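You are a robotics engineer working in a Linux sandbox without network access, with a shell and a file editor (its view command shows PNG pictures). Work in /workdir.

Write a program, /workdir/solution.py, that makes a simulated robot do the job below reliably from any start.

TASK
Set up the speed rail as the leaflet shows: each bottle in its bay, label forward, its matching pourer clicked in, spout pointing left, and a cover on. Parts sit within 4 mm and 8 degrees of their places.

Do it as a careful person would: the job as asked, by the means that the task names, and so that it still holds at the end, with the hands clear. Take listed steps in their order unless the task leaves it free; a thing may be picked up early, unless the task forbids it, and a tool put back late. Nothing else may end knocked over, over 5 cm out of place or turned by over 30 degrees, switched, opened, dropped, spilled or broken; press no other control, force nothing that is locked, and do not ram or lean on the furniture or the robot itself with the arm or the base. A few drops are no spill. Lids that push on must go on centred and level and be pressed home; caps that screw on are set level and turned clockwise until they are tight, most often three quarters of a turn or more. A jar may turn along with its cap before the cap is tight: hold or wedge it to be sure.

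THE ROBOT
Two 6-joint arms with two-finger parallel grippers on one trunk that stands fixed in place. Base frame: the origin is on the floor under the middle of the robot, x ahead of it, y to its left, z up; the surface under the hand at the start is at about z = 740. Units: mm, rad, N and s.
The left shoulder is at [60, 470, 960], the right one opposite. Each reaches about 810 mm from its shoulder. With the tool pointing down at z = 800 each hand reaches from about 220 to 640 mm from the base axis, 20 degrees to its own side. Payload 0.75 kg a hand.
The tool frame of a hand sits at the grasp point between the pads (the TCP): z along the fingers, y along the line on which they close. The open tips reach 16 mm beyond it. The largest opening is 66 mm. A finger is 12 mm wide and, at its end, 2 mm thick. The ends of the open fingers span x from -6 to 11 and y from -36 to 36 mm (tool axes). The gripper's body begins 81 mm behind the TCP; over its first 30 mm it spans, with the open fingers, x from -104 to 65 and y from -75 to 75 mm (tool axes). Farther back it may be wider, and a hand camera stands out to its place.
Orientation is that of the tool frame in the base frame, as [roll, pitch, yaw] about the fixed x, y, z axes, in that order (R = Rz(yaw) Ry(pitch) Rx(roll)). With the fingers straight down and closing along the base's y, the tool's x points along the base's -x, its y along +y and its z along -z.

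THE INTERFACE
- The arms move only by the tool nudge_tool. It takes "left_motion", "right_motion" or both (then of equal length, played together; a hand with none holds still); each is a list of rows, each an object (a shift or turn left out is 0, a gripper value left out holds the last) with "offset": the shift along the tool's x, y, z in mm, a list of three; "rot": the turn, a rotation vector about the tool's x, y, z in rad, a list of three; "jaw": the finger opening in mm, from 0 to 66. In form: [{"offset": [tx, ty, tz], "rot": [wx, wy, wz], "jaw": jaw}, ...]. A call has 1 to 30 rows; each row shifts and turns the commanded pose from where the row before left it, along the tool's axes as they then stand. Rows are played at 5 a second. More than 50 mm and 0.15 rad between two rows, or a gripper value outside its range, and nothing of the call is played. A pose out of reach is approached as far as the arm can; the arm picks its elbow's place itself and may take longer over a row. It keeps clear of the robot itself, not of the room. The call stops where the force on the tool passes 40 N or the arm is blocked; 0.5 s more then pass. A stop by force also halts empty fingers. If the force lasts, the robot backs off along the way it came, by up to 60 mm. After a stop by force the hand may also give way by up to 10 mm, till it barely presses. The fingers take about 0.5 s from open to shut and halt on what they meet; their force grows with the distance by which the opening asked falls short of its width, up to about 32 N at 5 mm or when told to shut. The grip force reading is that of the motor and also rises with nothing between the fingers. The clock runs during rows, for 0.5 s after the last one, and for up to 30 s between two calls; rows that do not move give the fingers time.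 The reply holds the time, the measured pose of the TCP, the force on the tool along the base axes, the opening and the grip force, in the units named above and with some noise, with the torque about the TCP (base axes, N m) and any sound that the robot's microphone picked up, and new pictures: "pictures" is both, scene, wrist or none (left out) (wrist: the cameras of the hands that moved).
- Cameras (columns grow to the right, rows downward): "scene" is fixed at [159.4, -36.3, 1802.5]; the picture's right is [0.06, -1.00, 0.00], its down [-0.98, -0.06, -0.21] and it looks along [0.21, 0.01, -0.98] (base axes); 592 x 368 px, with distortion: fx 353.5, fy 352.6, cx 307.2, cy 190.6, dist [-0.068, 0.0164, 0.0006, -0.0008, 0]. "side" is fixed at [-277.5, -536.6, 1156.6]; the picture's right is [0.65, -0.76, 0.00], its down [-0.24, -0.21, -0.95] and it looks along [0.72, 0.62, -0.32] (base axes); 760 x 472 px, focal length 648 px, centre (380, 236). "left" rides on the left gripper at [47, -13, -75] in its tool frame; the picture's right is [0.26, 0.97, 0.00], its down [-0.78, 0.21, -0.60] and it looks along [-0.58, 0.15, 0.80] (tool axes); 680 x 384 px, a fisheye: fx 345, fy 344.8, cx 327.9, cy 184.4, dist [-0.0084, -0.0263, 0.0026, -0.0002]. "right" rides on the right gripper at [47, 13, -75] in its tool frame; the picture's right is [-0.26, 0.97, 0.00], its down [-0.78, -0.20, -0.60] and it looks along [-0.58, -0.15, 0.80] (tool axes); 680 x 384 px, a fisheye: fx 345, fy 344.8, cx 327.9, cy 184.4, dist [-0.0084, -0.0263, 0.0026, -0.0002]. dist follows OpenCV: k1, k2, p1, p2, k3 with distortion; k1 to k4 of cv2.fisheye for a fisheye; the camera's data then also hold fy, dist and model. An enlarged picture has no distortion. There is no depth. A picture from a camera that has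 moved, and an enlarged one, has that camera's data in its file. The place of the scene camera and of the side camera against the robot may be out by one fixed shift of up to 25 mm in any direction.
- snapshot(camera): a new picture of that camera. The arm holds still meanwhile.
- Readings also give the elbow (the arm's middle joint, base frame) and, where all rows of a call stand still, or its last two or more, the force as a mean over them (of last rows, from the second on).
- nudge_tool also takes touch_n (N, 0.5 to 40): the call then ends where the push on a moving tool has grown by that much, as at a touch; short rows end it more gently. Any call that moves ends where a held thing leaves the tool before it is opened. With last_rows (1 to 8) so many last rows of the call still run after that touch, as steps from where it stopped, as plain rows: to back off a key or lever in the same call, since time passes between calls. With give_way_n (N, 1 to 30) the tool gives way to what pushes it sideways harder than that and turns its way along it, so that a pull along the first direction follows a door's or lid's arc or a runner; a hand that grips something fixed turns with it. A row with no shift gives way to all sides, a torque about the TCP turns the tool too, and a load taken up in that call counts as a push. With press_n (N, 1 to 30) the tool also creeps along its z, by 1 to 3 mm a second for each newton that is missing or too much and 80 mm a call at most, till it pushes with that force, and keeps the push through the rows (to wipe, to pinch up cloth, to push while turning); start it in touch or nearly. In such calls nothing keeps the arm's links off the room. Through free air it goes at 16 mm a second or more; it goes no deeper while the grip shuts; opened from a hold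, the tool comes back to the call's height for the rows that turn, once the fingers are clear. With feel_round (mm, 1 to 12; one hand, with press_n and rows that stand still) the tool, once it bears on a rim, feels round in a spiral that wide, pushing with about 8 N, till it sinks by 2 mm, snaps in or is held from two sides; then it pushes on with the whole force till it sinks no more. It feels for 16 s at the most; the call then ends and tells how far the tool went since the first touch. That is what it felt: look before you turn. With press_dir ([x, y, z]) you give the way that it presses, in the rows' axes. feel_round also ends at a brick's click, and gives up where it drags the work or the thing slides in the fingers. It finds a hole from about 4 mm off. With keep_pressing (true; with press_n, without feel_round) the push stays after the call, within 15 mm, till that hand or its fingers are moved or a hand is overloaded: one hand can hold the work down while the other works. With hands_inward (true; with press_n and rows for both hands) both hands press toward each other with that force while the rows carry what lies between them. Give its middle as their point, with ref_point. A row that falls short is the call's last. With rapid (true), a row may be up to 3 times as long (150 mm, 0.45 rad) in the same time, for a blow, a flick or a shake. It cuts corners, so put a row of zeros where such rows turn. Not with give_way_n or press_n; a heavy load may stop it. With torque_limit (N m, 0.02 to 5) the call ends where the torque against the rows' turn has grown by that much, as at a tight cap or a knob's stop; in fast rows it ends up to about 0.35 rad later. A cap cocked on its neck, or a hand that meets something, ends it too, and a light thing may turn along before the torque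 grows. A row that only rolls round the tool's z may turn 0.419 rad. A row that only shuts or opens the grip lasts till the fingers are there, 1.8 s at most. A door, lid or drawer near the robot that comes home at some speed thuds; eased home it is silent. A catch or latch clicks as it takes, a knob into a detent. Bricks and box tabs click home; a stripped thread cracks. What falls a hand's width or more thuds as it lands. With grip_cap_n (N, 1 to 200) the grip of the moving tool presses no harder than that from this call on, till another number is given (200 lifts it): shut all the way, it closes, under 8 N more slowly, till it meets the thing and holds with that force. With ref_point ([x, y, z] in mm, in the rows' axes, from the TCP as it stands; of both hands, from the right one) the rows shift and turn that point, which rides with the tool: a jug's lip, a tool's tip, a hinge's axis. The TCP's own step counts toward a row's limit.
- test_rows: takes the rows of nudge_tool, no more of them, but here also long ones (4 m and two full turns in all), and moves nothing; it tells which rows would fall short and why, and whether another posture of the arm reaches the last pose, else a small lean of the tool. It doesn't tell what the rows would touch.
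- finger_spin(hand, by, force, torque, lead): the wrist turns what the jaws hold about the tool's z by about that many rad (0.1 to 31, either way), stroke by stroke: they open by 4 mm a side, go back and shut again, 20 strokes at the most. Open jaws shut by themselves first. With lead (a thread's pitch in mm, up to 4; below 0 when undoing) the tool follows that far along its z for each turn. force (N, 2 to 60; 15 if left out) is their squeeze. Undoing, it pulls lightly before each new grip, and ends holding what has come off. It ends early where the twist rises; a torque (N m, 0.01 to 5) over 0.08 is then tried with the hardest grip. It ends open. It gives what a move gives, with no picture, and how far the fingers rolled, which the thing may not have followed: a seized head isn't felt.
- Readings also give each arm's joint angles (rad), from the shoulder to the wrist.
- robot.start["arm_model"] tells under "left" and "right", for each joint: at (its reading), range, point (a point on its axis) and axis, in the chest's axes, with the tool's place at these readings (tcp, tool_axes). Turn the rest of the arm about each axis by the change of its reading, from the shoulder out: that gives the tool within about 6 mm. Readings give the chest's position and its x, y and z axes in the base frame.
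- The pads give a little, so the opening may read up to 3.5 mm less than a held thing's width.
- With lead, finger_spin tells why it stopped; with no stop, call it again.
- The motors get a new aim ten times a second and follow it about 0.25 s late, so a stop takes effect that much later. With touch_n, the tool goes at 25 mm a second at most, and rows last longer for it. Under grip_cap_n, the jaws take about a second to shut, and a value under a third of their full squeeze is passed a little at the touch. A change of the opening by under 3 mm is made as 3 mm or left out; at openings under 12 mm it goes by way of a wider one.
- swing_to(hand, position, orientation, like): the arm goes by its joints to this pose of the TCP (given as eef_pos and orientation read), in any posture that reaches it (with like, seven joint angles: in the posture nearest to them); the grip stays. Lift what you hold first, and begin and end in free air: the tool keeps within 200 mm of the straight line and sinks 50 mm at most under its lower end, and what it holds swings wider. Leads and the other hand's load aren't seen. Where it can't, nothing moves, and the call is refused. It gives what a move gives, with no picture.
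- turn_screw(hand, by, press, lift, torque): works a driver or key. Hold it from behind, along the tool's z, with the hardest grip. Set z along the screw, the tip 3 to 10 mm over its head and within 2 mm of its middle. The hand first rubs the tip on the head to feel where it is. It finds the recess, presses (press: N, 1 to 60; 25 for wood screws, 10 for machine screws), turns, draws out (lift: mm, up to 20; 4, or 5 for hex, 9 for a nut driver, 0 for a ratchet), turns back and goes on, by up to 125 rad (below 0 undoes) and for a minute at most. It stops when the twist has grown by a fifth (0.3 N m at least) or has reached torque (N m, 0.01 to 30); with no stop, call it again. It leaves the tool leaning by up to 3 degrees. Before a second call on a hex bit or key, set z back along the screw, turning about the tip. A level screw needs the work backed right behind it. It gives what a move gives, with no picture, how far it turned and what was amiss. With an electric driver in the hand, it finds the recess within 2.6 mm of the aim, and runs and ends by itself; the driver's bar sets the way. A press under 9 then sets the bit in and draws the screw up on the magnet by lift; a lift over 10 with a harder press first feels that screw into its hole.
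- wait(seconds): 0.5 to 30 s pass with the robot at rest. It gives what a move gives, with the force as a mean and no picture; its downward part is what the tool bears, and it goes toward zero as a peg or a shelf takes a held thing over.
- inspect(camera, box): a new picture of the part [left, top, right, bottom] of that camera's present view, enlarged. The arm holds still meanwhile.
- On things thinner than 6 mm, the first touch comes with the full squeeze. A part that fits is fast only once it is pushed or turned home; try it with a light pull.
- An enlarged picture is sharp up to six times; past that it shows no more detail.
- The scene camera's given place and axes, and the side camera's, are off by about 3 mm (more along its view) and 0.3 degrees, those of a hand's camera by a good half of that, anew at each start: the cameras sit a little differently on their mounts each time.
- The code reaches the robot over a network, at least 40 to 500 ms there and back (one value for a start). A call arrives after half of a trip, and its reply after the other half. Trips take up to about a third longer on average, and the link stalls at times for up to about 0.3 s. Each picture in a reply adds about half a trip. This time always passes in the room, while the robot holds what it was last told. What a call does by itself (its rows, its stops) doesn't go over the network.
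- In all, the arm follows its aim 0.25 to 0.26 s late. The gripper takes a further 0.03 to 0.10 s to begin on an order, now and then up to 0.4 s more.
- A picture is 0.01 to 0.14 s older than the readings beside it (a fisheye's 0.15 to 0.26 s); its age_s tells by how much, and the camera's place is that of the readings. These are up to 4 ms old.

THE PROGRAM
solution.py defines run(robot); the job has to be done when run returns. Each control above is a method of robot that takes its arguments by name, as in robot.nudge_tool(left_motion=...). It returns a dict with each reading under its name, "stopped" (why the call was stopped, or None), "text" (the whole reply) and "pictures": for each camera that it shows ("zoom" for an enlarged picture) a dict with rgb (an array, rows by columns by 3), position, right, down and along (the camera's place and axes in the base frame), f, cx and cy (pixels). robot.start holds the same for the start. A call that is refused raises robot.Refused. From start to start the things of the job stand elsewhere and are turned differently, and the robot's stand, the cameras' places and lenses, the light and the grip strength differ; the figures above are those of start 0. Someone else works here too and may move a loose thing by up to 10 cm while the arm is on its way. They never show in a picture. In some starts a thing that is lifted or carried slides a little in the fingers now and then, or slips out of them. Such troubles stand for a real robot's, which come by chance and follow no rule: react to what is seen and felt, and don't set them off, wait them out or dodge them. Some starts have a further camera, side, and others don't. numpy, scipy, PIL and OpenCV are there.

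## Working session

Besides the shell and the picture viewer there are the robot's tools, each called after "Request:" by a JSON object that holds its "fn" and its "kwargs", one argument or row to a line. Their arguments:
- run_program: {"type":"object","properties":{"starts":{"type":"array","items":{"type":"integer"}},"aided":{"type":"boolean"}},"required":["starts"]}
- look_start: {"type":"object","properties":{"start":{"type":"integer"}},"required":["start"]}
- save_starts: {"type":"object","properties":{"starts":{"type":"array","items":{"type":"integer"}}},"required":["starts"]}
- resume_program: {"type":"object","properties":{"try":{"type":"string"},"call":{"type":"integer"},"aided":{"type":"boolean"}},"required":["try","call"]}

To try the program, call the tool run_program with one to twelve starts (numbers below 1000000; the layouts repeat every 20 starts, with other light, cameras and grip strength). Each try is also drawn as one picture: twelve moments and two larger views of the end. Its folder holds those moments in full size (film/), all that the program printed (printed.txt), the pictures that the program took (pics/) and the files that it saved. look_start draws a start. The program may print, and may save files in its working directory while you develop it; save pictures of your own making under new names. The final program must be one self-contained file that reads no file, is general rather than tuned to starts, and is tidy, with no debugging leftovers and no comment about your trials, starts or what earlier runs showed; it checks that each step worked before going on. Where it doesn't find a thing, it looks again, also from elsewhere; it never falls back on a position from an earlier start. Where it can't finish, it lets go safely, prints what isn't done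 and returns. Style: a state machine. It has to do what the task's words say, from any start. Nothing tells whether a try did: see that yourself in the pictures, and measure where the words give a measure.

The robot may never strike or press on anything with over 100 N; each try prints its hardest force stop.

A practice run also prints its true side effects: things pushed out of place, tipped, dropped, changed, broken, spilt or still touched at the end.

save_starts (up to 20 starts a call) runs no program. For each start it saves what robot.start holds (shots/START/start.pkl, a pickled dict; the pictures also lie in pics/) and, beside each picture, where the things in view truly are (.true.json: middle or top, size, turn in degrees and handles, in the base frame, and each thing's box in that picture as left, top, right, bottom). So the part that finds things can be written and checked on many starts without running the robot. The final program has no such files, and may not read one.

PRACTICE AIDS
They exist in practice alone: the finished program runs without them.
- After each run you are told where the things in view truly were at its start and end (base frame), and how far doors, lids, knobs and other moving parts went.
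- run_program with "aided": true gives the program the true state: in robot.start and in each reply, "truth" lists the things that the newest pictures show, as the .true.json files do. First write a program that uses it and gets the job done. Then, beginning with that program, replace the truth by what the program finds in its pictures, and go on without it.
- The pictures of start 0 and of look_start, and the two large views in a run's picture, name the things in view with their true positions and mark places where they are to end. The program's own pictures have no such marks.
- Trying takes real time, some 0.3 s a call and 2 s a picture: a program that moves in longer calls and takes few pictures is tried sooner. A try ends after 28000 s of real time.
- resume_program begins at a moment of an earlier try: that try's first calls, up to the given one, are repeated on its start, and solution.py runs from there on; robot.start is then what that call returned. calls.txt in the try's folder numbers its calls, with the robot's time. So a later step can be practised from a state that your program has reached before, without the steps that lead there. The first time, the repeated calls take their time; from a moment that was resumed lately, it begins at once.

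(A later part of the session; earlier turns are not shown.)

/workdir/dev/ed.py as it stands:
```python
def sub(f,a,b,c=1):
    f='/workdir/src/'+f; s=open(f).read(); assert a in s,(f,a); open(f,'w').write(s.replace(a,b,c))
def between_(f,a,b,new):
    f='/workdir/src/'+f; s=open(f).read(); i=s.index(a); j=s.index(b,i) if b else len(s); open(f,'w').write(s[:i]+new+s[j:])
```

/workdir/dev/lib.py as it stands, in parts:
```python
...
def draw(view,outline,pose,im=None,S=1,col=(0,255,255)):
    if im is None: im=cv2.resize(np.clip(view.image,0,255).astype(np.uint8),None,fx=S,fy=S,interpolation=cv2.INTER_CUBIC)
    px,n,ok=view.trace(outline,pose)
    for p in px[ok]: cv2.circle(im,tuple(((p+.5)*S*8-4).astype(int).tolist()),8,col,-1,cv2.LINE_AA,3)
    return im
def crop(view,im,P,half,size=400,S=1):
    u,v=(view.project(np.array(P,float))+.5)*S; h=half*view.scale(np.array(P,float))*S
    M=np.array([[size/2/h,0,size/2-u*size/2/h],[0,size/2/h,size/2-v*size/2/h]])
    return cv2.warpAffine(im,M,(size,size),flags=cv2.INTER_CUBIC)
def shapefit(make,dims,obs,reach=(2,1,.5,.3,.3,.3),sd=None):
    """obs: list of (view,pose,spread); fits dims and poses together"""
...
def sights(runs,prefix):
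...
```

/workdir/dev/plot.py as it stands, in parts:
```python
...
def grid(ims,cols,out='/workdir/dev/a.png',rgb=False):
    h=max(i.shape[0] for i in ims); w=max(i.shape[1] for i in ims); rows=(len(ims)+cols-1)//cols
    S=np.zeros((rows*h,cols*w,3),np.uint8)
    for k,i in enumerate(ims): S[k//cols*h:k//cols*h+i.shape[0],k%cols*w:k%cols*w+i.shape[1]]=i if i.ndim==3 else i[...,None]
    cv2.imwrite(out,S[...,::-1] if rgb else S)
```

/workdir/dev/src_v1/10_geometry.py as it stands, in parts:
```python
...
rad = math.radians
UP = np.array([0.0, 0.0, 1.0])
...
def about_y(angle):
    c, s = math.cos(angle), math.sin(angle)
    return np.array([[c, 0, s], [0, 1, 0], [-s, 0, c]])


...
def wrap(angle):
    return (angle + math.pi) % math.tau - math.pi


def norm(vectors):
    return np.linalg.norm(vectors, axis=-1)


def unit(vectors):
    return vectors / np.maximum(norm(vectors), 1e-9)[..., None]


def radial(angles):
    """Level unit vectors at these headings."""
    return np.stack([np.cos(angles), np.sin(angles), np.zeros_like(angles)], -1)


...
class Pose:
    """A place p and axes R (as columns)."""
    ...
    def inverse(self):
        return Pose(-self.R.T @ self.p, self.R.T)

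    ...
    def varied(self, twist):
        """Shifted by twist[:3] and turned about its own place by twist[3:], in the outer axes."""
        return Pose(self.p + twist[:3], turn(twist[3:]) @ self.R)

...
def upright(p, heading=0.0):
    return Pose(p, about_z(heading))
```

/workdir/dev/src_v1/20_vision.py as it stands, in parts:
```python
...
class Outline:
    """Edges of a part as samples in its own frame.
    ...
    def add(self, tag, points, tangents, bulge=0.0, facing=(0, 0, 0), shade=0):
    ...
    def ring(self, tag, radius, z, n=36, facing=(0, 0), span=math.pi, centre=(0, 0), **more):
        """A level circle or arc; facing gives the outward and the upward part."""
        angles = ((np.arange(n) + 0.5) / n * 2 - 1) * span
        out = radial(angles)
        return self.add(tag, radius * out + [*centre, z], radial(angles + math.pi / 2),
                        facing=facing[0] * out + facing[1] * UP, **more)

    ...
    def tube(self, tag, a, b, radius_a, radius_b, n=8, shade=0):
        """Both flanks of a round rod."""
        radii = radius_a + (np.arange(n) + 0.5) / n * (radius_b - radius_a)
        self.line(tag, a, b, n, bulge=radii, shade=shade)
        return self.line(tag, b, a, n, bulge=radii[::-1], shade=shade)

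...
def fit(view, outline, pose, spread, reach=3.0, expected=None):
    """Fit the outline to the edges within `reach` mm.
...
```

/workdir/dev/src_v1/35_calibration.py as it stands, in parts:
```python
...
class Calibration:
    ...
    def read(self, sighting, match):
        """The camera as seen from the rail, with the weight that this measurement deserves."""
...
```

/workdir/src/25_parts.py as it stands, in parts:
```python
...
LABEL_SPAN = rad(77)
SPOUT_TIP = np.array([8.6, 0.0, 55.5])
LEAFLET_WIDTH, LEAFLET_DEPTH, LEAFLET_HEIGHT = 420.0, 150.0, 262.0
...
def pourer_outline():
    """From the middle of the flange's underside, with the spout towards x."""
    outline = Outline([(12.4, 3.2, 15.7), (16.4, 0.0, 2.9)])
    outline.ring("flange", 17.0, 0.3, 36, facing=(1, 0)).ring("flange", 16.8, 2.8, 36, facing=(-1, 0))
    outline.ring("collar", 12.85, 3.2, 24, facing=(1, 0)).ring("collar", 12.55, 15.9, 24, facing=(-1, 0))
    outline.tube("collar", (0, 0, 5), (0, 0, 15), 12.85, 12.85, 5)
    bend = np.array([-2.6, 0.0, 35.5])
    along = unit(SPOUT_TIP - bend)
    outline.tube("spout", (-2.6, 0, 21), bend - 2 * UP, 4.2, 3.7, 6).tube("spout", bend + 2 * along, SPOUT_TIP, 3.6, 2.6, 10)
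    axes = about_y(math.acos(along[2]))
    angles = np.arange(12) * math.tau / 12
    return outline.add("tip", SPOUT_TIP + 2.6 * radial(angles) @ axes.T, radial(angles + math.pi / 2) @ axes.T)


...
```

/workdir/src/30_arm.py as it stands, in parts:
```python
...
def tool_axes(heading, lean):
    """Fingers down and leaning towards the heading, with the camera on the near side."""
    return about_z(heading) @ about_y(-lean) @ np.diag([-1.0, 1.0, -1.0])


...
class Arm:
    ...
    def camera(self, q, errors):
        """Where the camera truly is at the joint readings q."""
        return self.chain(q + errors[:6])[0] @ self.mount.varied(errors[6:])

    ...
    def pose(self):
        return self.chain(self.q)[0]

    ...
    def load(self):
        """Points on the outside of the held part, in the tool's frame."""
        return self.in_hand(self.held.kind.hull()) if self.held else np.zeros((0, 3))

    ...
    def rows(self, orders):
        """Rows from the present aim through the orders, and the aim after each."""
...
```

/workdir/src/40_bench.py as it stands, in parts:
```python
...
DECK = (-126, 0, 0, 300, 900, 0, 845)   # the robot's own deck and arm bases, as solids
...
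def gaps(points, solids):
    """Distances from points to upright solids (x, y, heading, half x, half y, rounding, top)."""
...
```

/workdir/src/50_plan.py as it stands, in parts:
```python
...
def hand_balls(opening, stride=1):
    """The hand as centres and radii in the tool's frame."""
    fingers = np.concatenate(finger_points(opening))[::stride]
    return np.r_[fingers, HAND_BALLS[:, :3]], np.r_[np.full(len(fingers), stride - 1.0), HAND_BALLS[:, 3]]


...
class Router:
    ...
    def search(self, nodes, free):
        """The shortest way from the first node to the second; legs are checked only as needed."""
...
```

```bash
cd /workdir; cat > dev/t.py <<'EOF'
exec(open('/workdir/dev/lib.py').read())
import re
D=pickle.load(open('runs/020_start0/rows.pkl','rb')); L=[]
for jaw,h,l,y,z,t in D:
    m=re.search(r'\(row (\d+): ([^;]*); short by ([\d.]+)',t)
    if not m: L.append((jaw,h,l,y,z,None)); continue
    k=int(m[1]); x=330-6*(k-2)
    if 'body' not in m[2] or k<3: continue
    L.append((jaw,h,l,y,z,x+3))
for jaw in (35,52):
  for jw,h,l,y,z,x in sorted([e for e in L if e[0]==jaw and e[5] and e[3]<260 and e[4]<850],key=lambda e:(e[2],e[1])):
    P=Pose([x,y,z],tool_axes(h,l)); c,r=hand_balls(jaw); g=gaps(P(c),[DECK])[:,0]-r; k=g.argmin()
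    print(jaw,round(np.degrees(l)),round(np.degrees(h)),z,x,round(float(g[k]),1),c[k].round(),P(c[k]).round())
EOF
python dev/t.py
```

```text
35 0 -176 786 201 0.0 [-25. -44. -50.] [173.  74. 836.]
35 0 -174 786 207 3.6 [-25. -44. -50.] [178. 207. 836.]
35 0 -135 800 219 0.3 [-22. -41. -42.] [174. 137. 842.]
35 0 -117 786 225 0.9 [-25. -44. -50.] [175. 104. 836.]
35 0 -34 786 219 0.0 [ 29. -41. -42.] [172.   9. 828.]
35 0 34 786 219 0.0 [ 29.  41. -42.] [172.  61. 828.]
35 0 61 800 219 0.0 [ 26.  39. -34.] [172.  42. 834.]
35 0 93 786 219 0.3 [-25.  44. -50.] [174. 191. 836.]
35 0 137 786 225 3.1 [-25.  44. -50.] [177.  60. 836.]
35 0 156 776 219 4.2 [-25.  44. -50.] [178. 107. 826.]
35 0 162 786 213 1.6 [-25.  44. -50.] [176. 108. 836.]
35 12 -150 786 213 4.9 [-25. -44. -50.] [179. 176. 840.]
35 12 -88 776 219 -1.1 [ 13. -64. -86.] [154. 281. 857.]
35 12 -56 786 231 -2.4 [ 46. -20. -85.] [179. 215. 860.]
35 12 -31 800 219 0.0 [ 26. -39. -34.] [171. 117. 828.]
35 12 8 776 243 -11.9 [ 46.  20. -85.] [178. 188. 850.]
35 12 140 786 213 0.2 [-25.  44. -50.] [174.  16. 840.]
35 12 157 786 207 2.8 [-25.  44. -50.] [177. -14. 840.]
35 12 173 800 189 0.0 [-17.  36. -26.] [174.  90. 829.]
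35 24 -159 786 195 2.8 [-25. -44. -50.] [177. 128. 842.]
35 24 -156 786 195 1.2 [-25. -44. -50.] [175.  69. 842.]
35 24 -142 800 201 0.1 [-19. -39. -34.] [174. 196. 839.]
35 24 -126 786 213 2.5 [-25. -44. -50.] [177. 186. 842.]
35 24 -72 786 231 -3.6 [ 46. -20. -85.] [188.  91. 845.]
35 24 -31 786 261 -6.8 [ 46. -20. -85.] [185. 143. 845.]
35 24 -21 786 267 -3.6 [ 46. -20. -85.] [188. 109. 845.]
35 24 -4 786 267 -2.8 [ 46. -20. -85.] [189. 130. 845.]
35 24 -1 786 267 -1.9 [ 46. -20. -85.] [190. 127. 845.]
35 24 34 786 243 -18.0 [ 46.  20. -85.] [168.  56. 845.]
35 24 49 786 237 -18.0 [ 46.  20. -85.] [172. -18. 845.]
35 24 55 786 237 -15.4 [ 46.  20. -85.] [177.  81. 845.]
35 24 165 786 189 1.2 [-19.  39. -34.] [175. 103. 825.]
35 34 -108 786 213 -8.4 [ 13. -64. -86.] [170. 154. 850.]
35 34 -94 786 219 -8.4 [ 13. -64. -86.] [159.  92. 850.]
35 34 -5 786 273 -6.1 [ 46. -20. -85.] [186. 157. 831.]
35 34 14 786 273 -7.0 [ 46.  20. -85.] [185. 168. 831.]
35 34 22 786 261 -17.8 [ 46.  20. -85.] [174.  45. 831.]
35 34 28 776 261 -15.9 [ 46.  20. -85.] [176.  81. 821.]
35 34 42 786 243 -18.0 [ 46.  20. -85.] [166. 138. 831.]
35 34 68 786 237 -8.4 [ 13.  48. -86.] [170.   5. 850.]
35 34 160 776 189 0.0 [-2. 18. 16.] [173. 146. 764.]
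35 34 165 786 189 0.1 [-2. 20. 16.] [174.  92. 774.]
35 34 178 786 189 4.1 [-2. 20. 16.] [178.  30. 774.]
35 44 -165 800 195 4.3 [ -2. -20.  16.] [178. 134. 790.]
35 44 -139 786 201 5.0 [ -2. -20.  16.] [179. 257. 776.]
35 44 29 786 267 -15.3 [ 46.  20. -85.] [177. 100. 815.]
35 44 38 800 255 -18.0 [ 46.  20. -85.] [170.  65. 829.]
52 0 -146 776 231 7.1 [-25. -52. -50.] [181. 101. 826.]
52 0 -109 800 225 0.0 [-22. -50. -42.] [171. 141. 842.]
52 0 2 786 207 0.0 [ 32.  30. -50.] [174.  84. 836.]
52 0 11 786 213 0.0 [ 32.  41. -50.] [174. 132. 836.]
52 0 21 786 219 0.0 [ 29.  50. -42.] [174. 156. 828.]
52 0 37 786 231 0.0 [ 32.  52. -50.] [174. 175. 836.]
52 0 45 786 231 0.0 [ 32.  52. -50.] [172. 132. 836.]
52 0 55 786 231 0.0 [ 29.  50. -42.] [174. 174. 828.]
52 12 -176 786 195 3.0 [-25. -52. -50.] [177. 100. 840.]
52 12 -119 786 225 0.0 [-25. -52. -50.] [173. 118. 840.]
52 12 -110 786 225 0.0 [-22. -50. -42.] [174.  51. 832.]
52 12 -110 786 231 3.3 [-25. -52. -50.] [177. 132. 840.]
52 12 -47 786 237 -2.3 [ 46. -20. -85.] [180. 143. 860.]
52 12 -26 786 231 -3.4 [ 46. -20. -85.] [166.  42. 860.]
52 12 -22 800 219 0.0 [ 26. -47. -34.] [171.  68. 828.]
52 12 62 800 237 0.0 [ 32.  52. -50.] [171.  25. 842.]
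52 12 70 786 237 0.0 [ 32.  52. -50.] [174. 116. 828.]
52 12 81 776 231 -1.1 [ 13.  64. -86.] [163.  56. 857.]
52 12 94 800 225 0.9 [-22.  50. -42.] [175.  81. 846.]
52 12 140 800 219 3.2 [-22.  50. -42.] [177.  47. 846.]
52 24 -153 786 201 1.1 [-25. -52. -50.] [175.  96. 842.]
52 24 -129 776 219 2.8 [-25. -52. -50.] [177. 120. 832.]
52 24 -125 776 219 1.1 [-25. -52. -50.] [175. 117. 832.]
52 24 -98 800 225 2.2 [ -1. -52. -50.] [176. 158. 846.]
52 24 -96 800 225 1.8 [ -1. -52. -50.] [176. 148. 846.]
52 24 -37 786 255 -10.4 [ 46. -20. -85.] [182.  94. 845.]
52 24 7 786 267 -3.5 [ 46.  20. -85.] [188.  76. 845.]
52 24 33 786 249 -18.0 [ 46.  20. -85.] [174.  43. 845.]
52 24 149 786 207 3.8 [-25.  52. -50.] [178.   6. 842.]
52 24 170 786 189 2.0 [-2. 28. 16.] [176. 148. 773.]
52 24 174 786 189 4.0 [-2. 28. 16.] [178. 118. 773.]
52 34 -156 800 195 0.1 [ -2. -28.  16.] [174. 173. 788.]
52 34 -141 786 207 5.8 [-19. -47. -34.] [180. 122. 825.]
52 34 -12 786 273 -7.0 [ 46. -20. -85.] [185. 127. 831.]
52 34 -9 786 273 -6.7 [ 46. -20. -85.] [185.  38. 831.]
52 34 38 776 267 -5.7 [ 13.  64. -86.] [181.  53. 840.]
52 34 76 786 237 -8.4 [ 13.  64. -86.] [161.  87. 850.]
52 34 78 786 237 -8.4 [ 13.  64. -86.] [162. 136. 850.]
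52 44 -138 800 201 0.0 [ -2. -27.  16.] [174. 263. 790.]
52 44 -118 786 213 -2.9 [ -4. -64. -86.] [183. 253. 850.]
52 44 -114 786 219 -2.1 [ -4. -64. -86.] [184. 190. 850.]
52 44 7 786 279 -6.9 [ 46.  20. -85.] [185.  35. 815.]
52 44 10 786 273 -13.2 [ 46.  20. -85.] [179. 148. 815.]
52 44 16 800 273 -13.0 [ 46.  20. -85.] [179. 111. 829.]
52 44 78 786 261 -2.9 [ 13.  64. -86.] [184.  58. 838.]
52 44 177 786 189 1.2 [-2. 28. 16.] [175. 126. 776.]
```

```bash
cd /workdir; cat > dev/t.py <<'EOF'
exec(open('/workdir/dev/lib.py').read())
S=sights(['017_start1','017_start2','019_start0','019_start2','019_start3'],'pourer')
def make(x0,z0,r0,xb,zb,rb,xt,zt,rt,rf,rc,zc,zf):
    o = Outline([(12.4, 3.2, 15.7), (16.4, 0.0, 2.9)])
    o.ring("flange", rf, 0.3, 36, facing=(1, 0)).ring("flange", rf-.2, zf, 36, facing=(-1, 0))
    o.ring("collar", rc, 3.2, 24, facing=(1, 0)).ring("collar", rc-.3, zc, 24, facing=(-1, 0))
    o.tube("collar", (0, 0, 5), (0, 0, 15), rc, rc, 5)
    bend = np.array([xb, 0.0, zb]); tip=np.array([xt,0,zt]); along = unit(tip - bend)
    o.tube("stem", (x0, 0, 19), bend - 3 * UP, r0, rb+.1, 8).tube("spout", bend + 3 * along, tip, rb-.1, rt, 12)
    axes = about_y(math.acos(along[2])); angles = np.arange(12) * math.tau / 12
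    return o.add("tip", tip + rt * radial(angles) @ axes.T, radial(angles + math.pi / 2) @ axes.T)
obs=[];meta=[]
for run,n,label,v,p,T in S:
    c=[t for t in T if t['name'].endswith('pourer')]; t=min(c,key=lambda t:norm(np.array(t['centre'])-p.p-[0,0,17]))
    h=rad(t['yaw']+180); obs.append((v,upright(p.p,h),[3,3,2,.002,.002,.002])); meta.append((run,n,t['name'],np.degrees(wrap(p.heading-h))))
dims=dict(x0=-2.6,z0=0,r0=4.2,xb=-2.6,zb=35.5,rb=3.7,xt=8.6,zt=55.5,rt=2.6,rf=17,rc=12.85,zc=15.9,zf=2.8)
d,poses,mets=shapefit(make,dims,obs,reach=(.8,.8,.6,.5,.4,.3,.3,.3))
print(d)
for k in mets[0]: print(k,np.mean([m.get(k,np.nan) for m in mets if k in m]).round(2),end='; ')
print(); O=make(**d); E=[]
for (v,_,_),p,m in zip(obs,poses,meta):
    x,y,z=unit(p.inverse()(v.camera.p)); e=[np.degrees(wrap(fit(v,O,p.varied(np.array([0,0,0,0,0,s])),[3,3,2,t,t,.2],1.5,p).pose.heading-p.heading)) for t,s in((.001,.05),(.001,-.05),(.02,.0))]
    print(m[:3],'az %.0f el %.0f'%(np.degrees(math.atan2(y,x)),np.degrees(math.asin(z))),'old %.1f'%m[3],np.array(e)); E.append(e)
print(np.sqrt((np.array(E)**2).mean(0)))
grid([crop(v,draw(v,O,p,S=2),p.p+[0,0,28],34,470,2) for (v,_,_),p in list(zip(obs,poses))[::2][:12]],4,rgb=True)
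EOF
python dev/t.py
```

```text
{'x0': -1.98, 'z0': 0.0, 'r0': 4.64, 'xb': -2.05, 'zb': 36.38, 'rb': 3.77, 'xt': 9.01, 'zt': 55.51, 'rt': 2.56, 'rf': 17.04, 'rc': 12.79, 'zc': 15.98, 'zf': 2.88}
flange 0.9; collar 0.73; stem 0.65; spout 0.78; tip 0.79; 
('017_start1', 113, 'blue pourer') az 65 el 40 old -0.4 [-0.34 -0.31 -0.64]
('017_start1', 116, 'green pourer') az 1 el 40 old -2.1 [-0.42 -0.42 -0.5 ]
('017_start1', 119, 'yellow pourer') az 95 el 40 old 0.5 [-0.13 -0.14 -1.58]
('017_start1', 130, 'red pourer') az -154 el 39 old -43.4 [-0.02 -0.02 -0.63]
('017_start1', 133, 'purple pourer') az 97 el 32 old 2.4 [-0.01 -0.02 -0.21]
('017_start2', 113, 'blue pourer') az 67 el 49 old 0.7 [0.33 0.32 0.14]
('017_start2', 116, 'green pourer') az -38 el 49 old 3.3 [0.36 0.36 0.33]
('017_start2', 119, 'yellow pourer') az 95 el 48 old 0.0 [-0.06 -0.06 -0.4 ]
('017_start2', 122, 'purple pourer') az 115 el 49 old -1.5 [-0.17 -0.18 -0.22]
('017_start2', 132, 'red pourer') az -118 el 49 old 2.3 [1.42 1.41 1.57]
('019_start0', 161, 'red pourer') az 67 el 73 old 1.9 [0.72 0.66 0.63]
('019_start2', 204, 'red pourer') az 55 el 63 old -0.0 [-0.25 -0.24 -1.02]
('019_start2', 243, 'red pourer') az 47 el 48 old -0.4 [-0.17 -0.17 -0.95]
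('019_start2', 314, 'red pourer') az 44 el 51 old -1.0 [ 0.25  0.25 -0.28]
('019_start2', 459, 'blue pourer') az -47 el 74 old -1.1 [-0.05 -0.04  0.45]
('019_start2', 503, 'blue pourer') az 41 el 49 old -1.3 [-0.28 -0.27 -0.82]
('019_start2', 573, 'blue pourer') az 43 el 51 old -1.0 [-0.05 -0.04 -0.73]
('019_start3', 214, 'green pourer') az -82 el 74 old -1.7 [-0.41 -0.41 -1.48]
('019_start3', 256, 'green pourer') az -45 el 48 old 3.1 [ 0.23  0.23 -0.45]
('019_start3', 281, 'green pourer') az -43 el 50 old 2.4 [-0.28 -0.28 -2.63]
('019_start3', 378, 'purple pourer') az 26 el 51 old 2.1 [0.46 0.45 0.71]
[0.43 0.42 0.98]
```

View /workdir/dev/a.png

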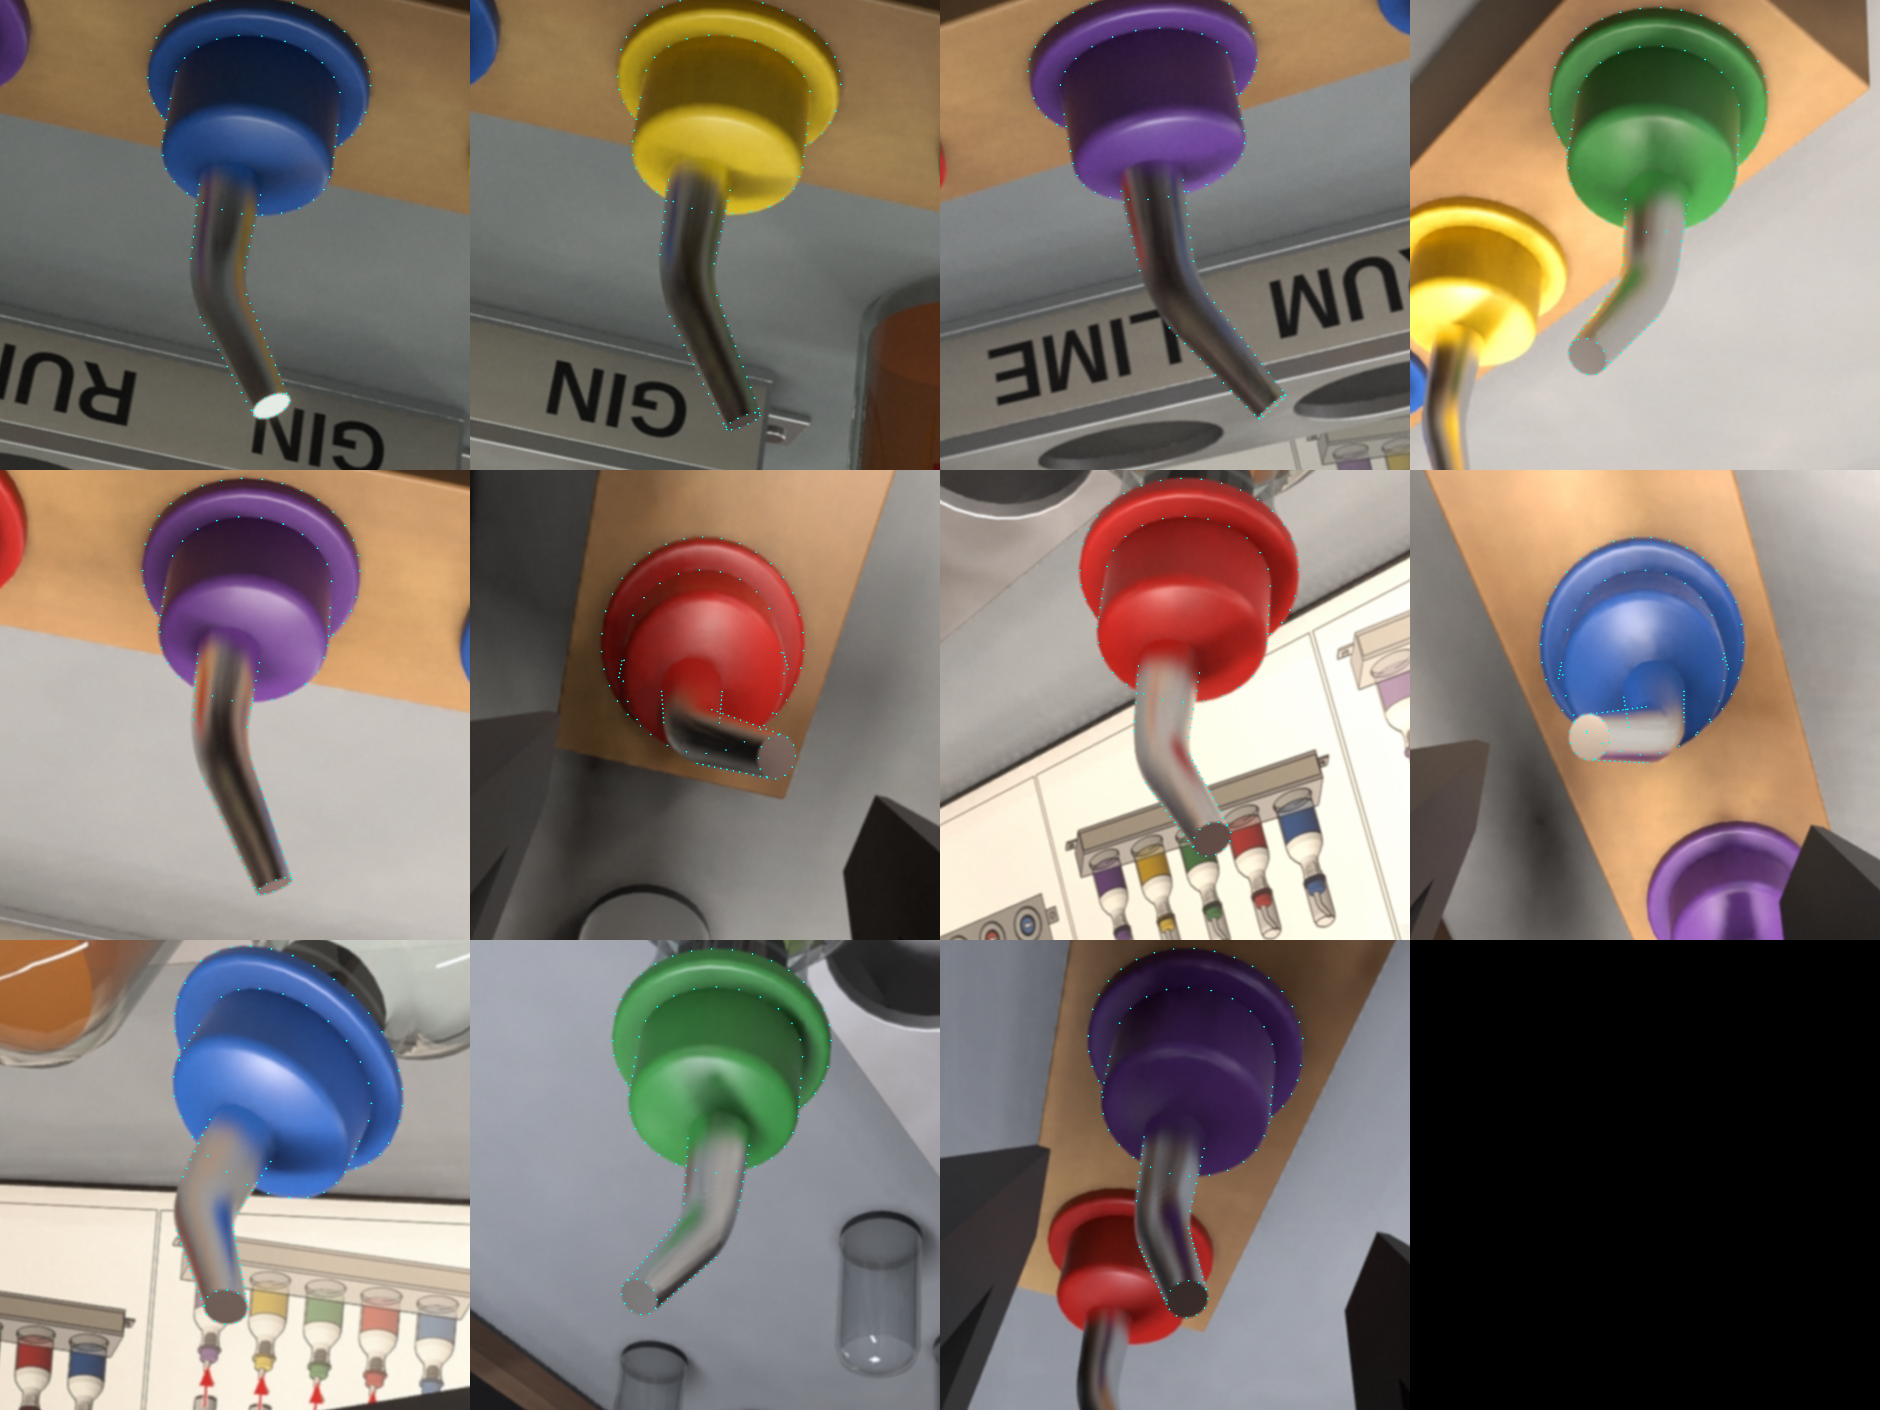

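```bash
cd /workdir; python - <<'EOF'
exec(open('/workdir/dev/ed.py').read())
f='25_parts.py'
sub(f,"SPOUT_TIP = np.array([8.6, 0.0, 55.5])","SPOUT_TIP = np.array([9.0, 0.0, 55.5])")
between_(f,'''    outline.ring("flange", 17.0''','''    axes = about_y''','''    outline.ring("flange", 17.0, 0.3, 36, facing=(1, 0)).ring("flange", 16.85, 2.9, 36, facing=(-1, 0))
    outline.ring("collar", 12.8, 3.2, 24, facing=(1, 0)).ring("collar", 12.5, 16.0, 24, facing=(-1, 0))
    outline.tube("collar", (0, 0, 5), (0, 0, 15), 12.8, 12.8, 5)
    bend = np.array([-2.05, 0.0, 36.4])
    along = unit(SPOUT_TIP - bend)
    outline.tube("spout", (-2, 0, 19), bend - 3 * UP, 4.65, 3.9, 8).tube("spout", bend + 3 * along, SPOUT_TIP, 3.7, 2.55, 12)
''')
sub(f,"SPOUT_TIP + 2.6 * radial","SPOUT_TIP + 2.55 * radial")
EOF
cat > dev/t.py <<'EOF'
exec(open('/workdir/dev/lib.py').read())
S=sights(['017_start1','017_start2','019_start2','019_start3'],'cover')
def make(r0,z0,r1,z1,ri,zi,rw,rt,zt,rb,zb):
    o = Outline()
    o.ring("band0", r0, z0, 30, facing=(1, 0), shade=1).ring("band1", r1, z1, 30, facing=(1, 0), shade=-1)
    o.ring("back0", ri, zi, 20, facing=(-1, 0), shade=-1).ring("back1", rb, zb, 20, facing=(-1, 0))
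    o.tube("wall", (0, 0, 6), (0, 0, 54), rw, rw, 8)
    return o.ring("top", rt, zt, 24, facing=(-1, 0))
obs=[]
for run,n,label,v,p,T in S:
    z=740 if p.p[2]<800 else 907.4
    s=p.p-v.camera.p; obs.append((v,upright(v.camera.p+s*(z-v.camera.p[2])/s[2]),[3,3,.3,.002,.002,.002]))
dims=dict(r0=16.5,z0=0,r1=16.5,z1=4,ri=14.8,zi=0,rw=16.1,rt=15.8,zt=56,rb=16.4,zb=4)
d,poses,mets=shapefit(make,dims,obs,reach=(1.2,1,.8,.8,.6,.5,.4,.3,.3,.3))
print(d)
for k in mets[0]: print(k,np.mean([m.get(k,np.nan) for m in mets if k in m]).round(2),end='; ')
O=make(**d)
print([round(float(fit(v,O,p,[3,3,2.5,.002,.002,.2],1.5).pose.p[2]-o.p[2]),1) for (v,o,_),p in zip(obs,poses)])
grid([crop(v,draw(v,O,p,S=2),p.p+[0,0,30],42,470,2) for (v,_,_),p in list(zip(obs,poses))[:12]],4,rgb=True)
EOF
python dev/t.py
```

```text
{'r0': 16.65, 'z0': -0.71, 'r1': 16.56, 'z1': 3.09, 'ri': 16.82, 'zi': -1.5, 'rw': 16.39, 'rt': 15.29, 'zt': 56.43, 'rb': 16.71, 'zb': 3.18}
band0 0.86; band1 0.91; back0 0.13; back1 0.56; wall 0.68; top 0.45; [0.2, 0.1, -0.6, 1.4, 0.5, 0.6, 1.3, -0.4, -0.7, 0.4, 1.2, -0.4, 0.8, -0.5]
```

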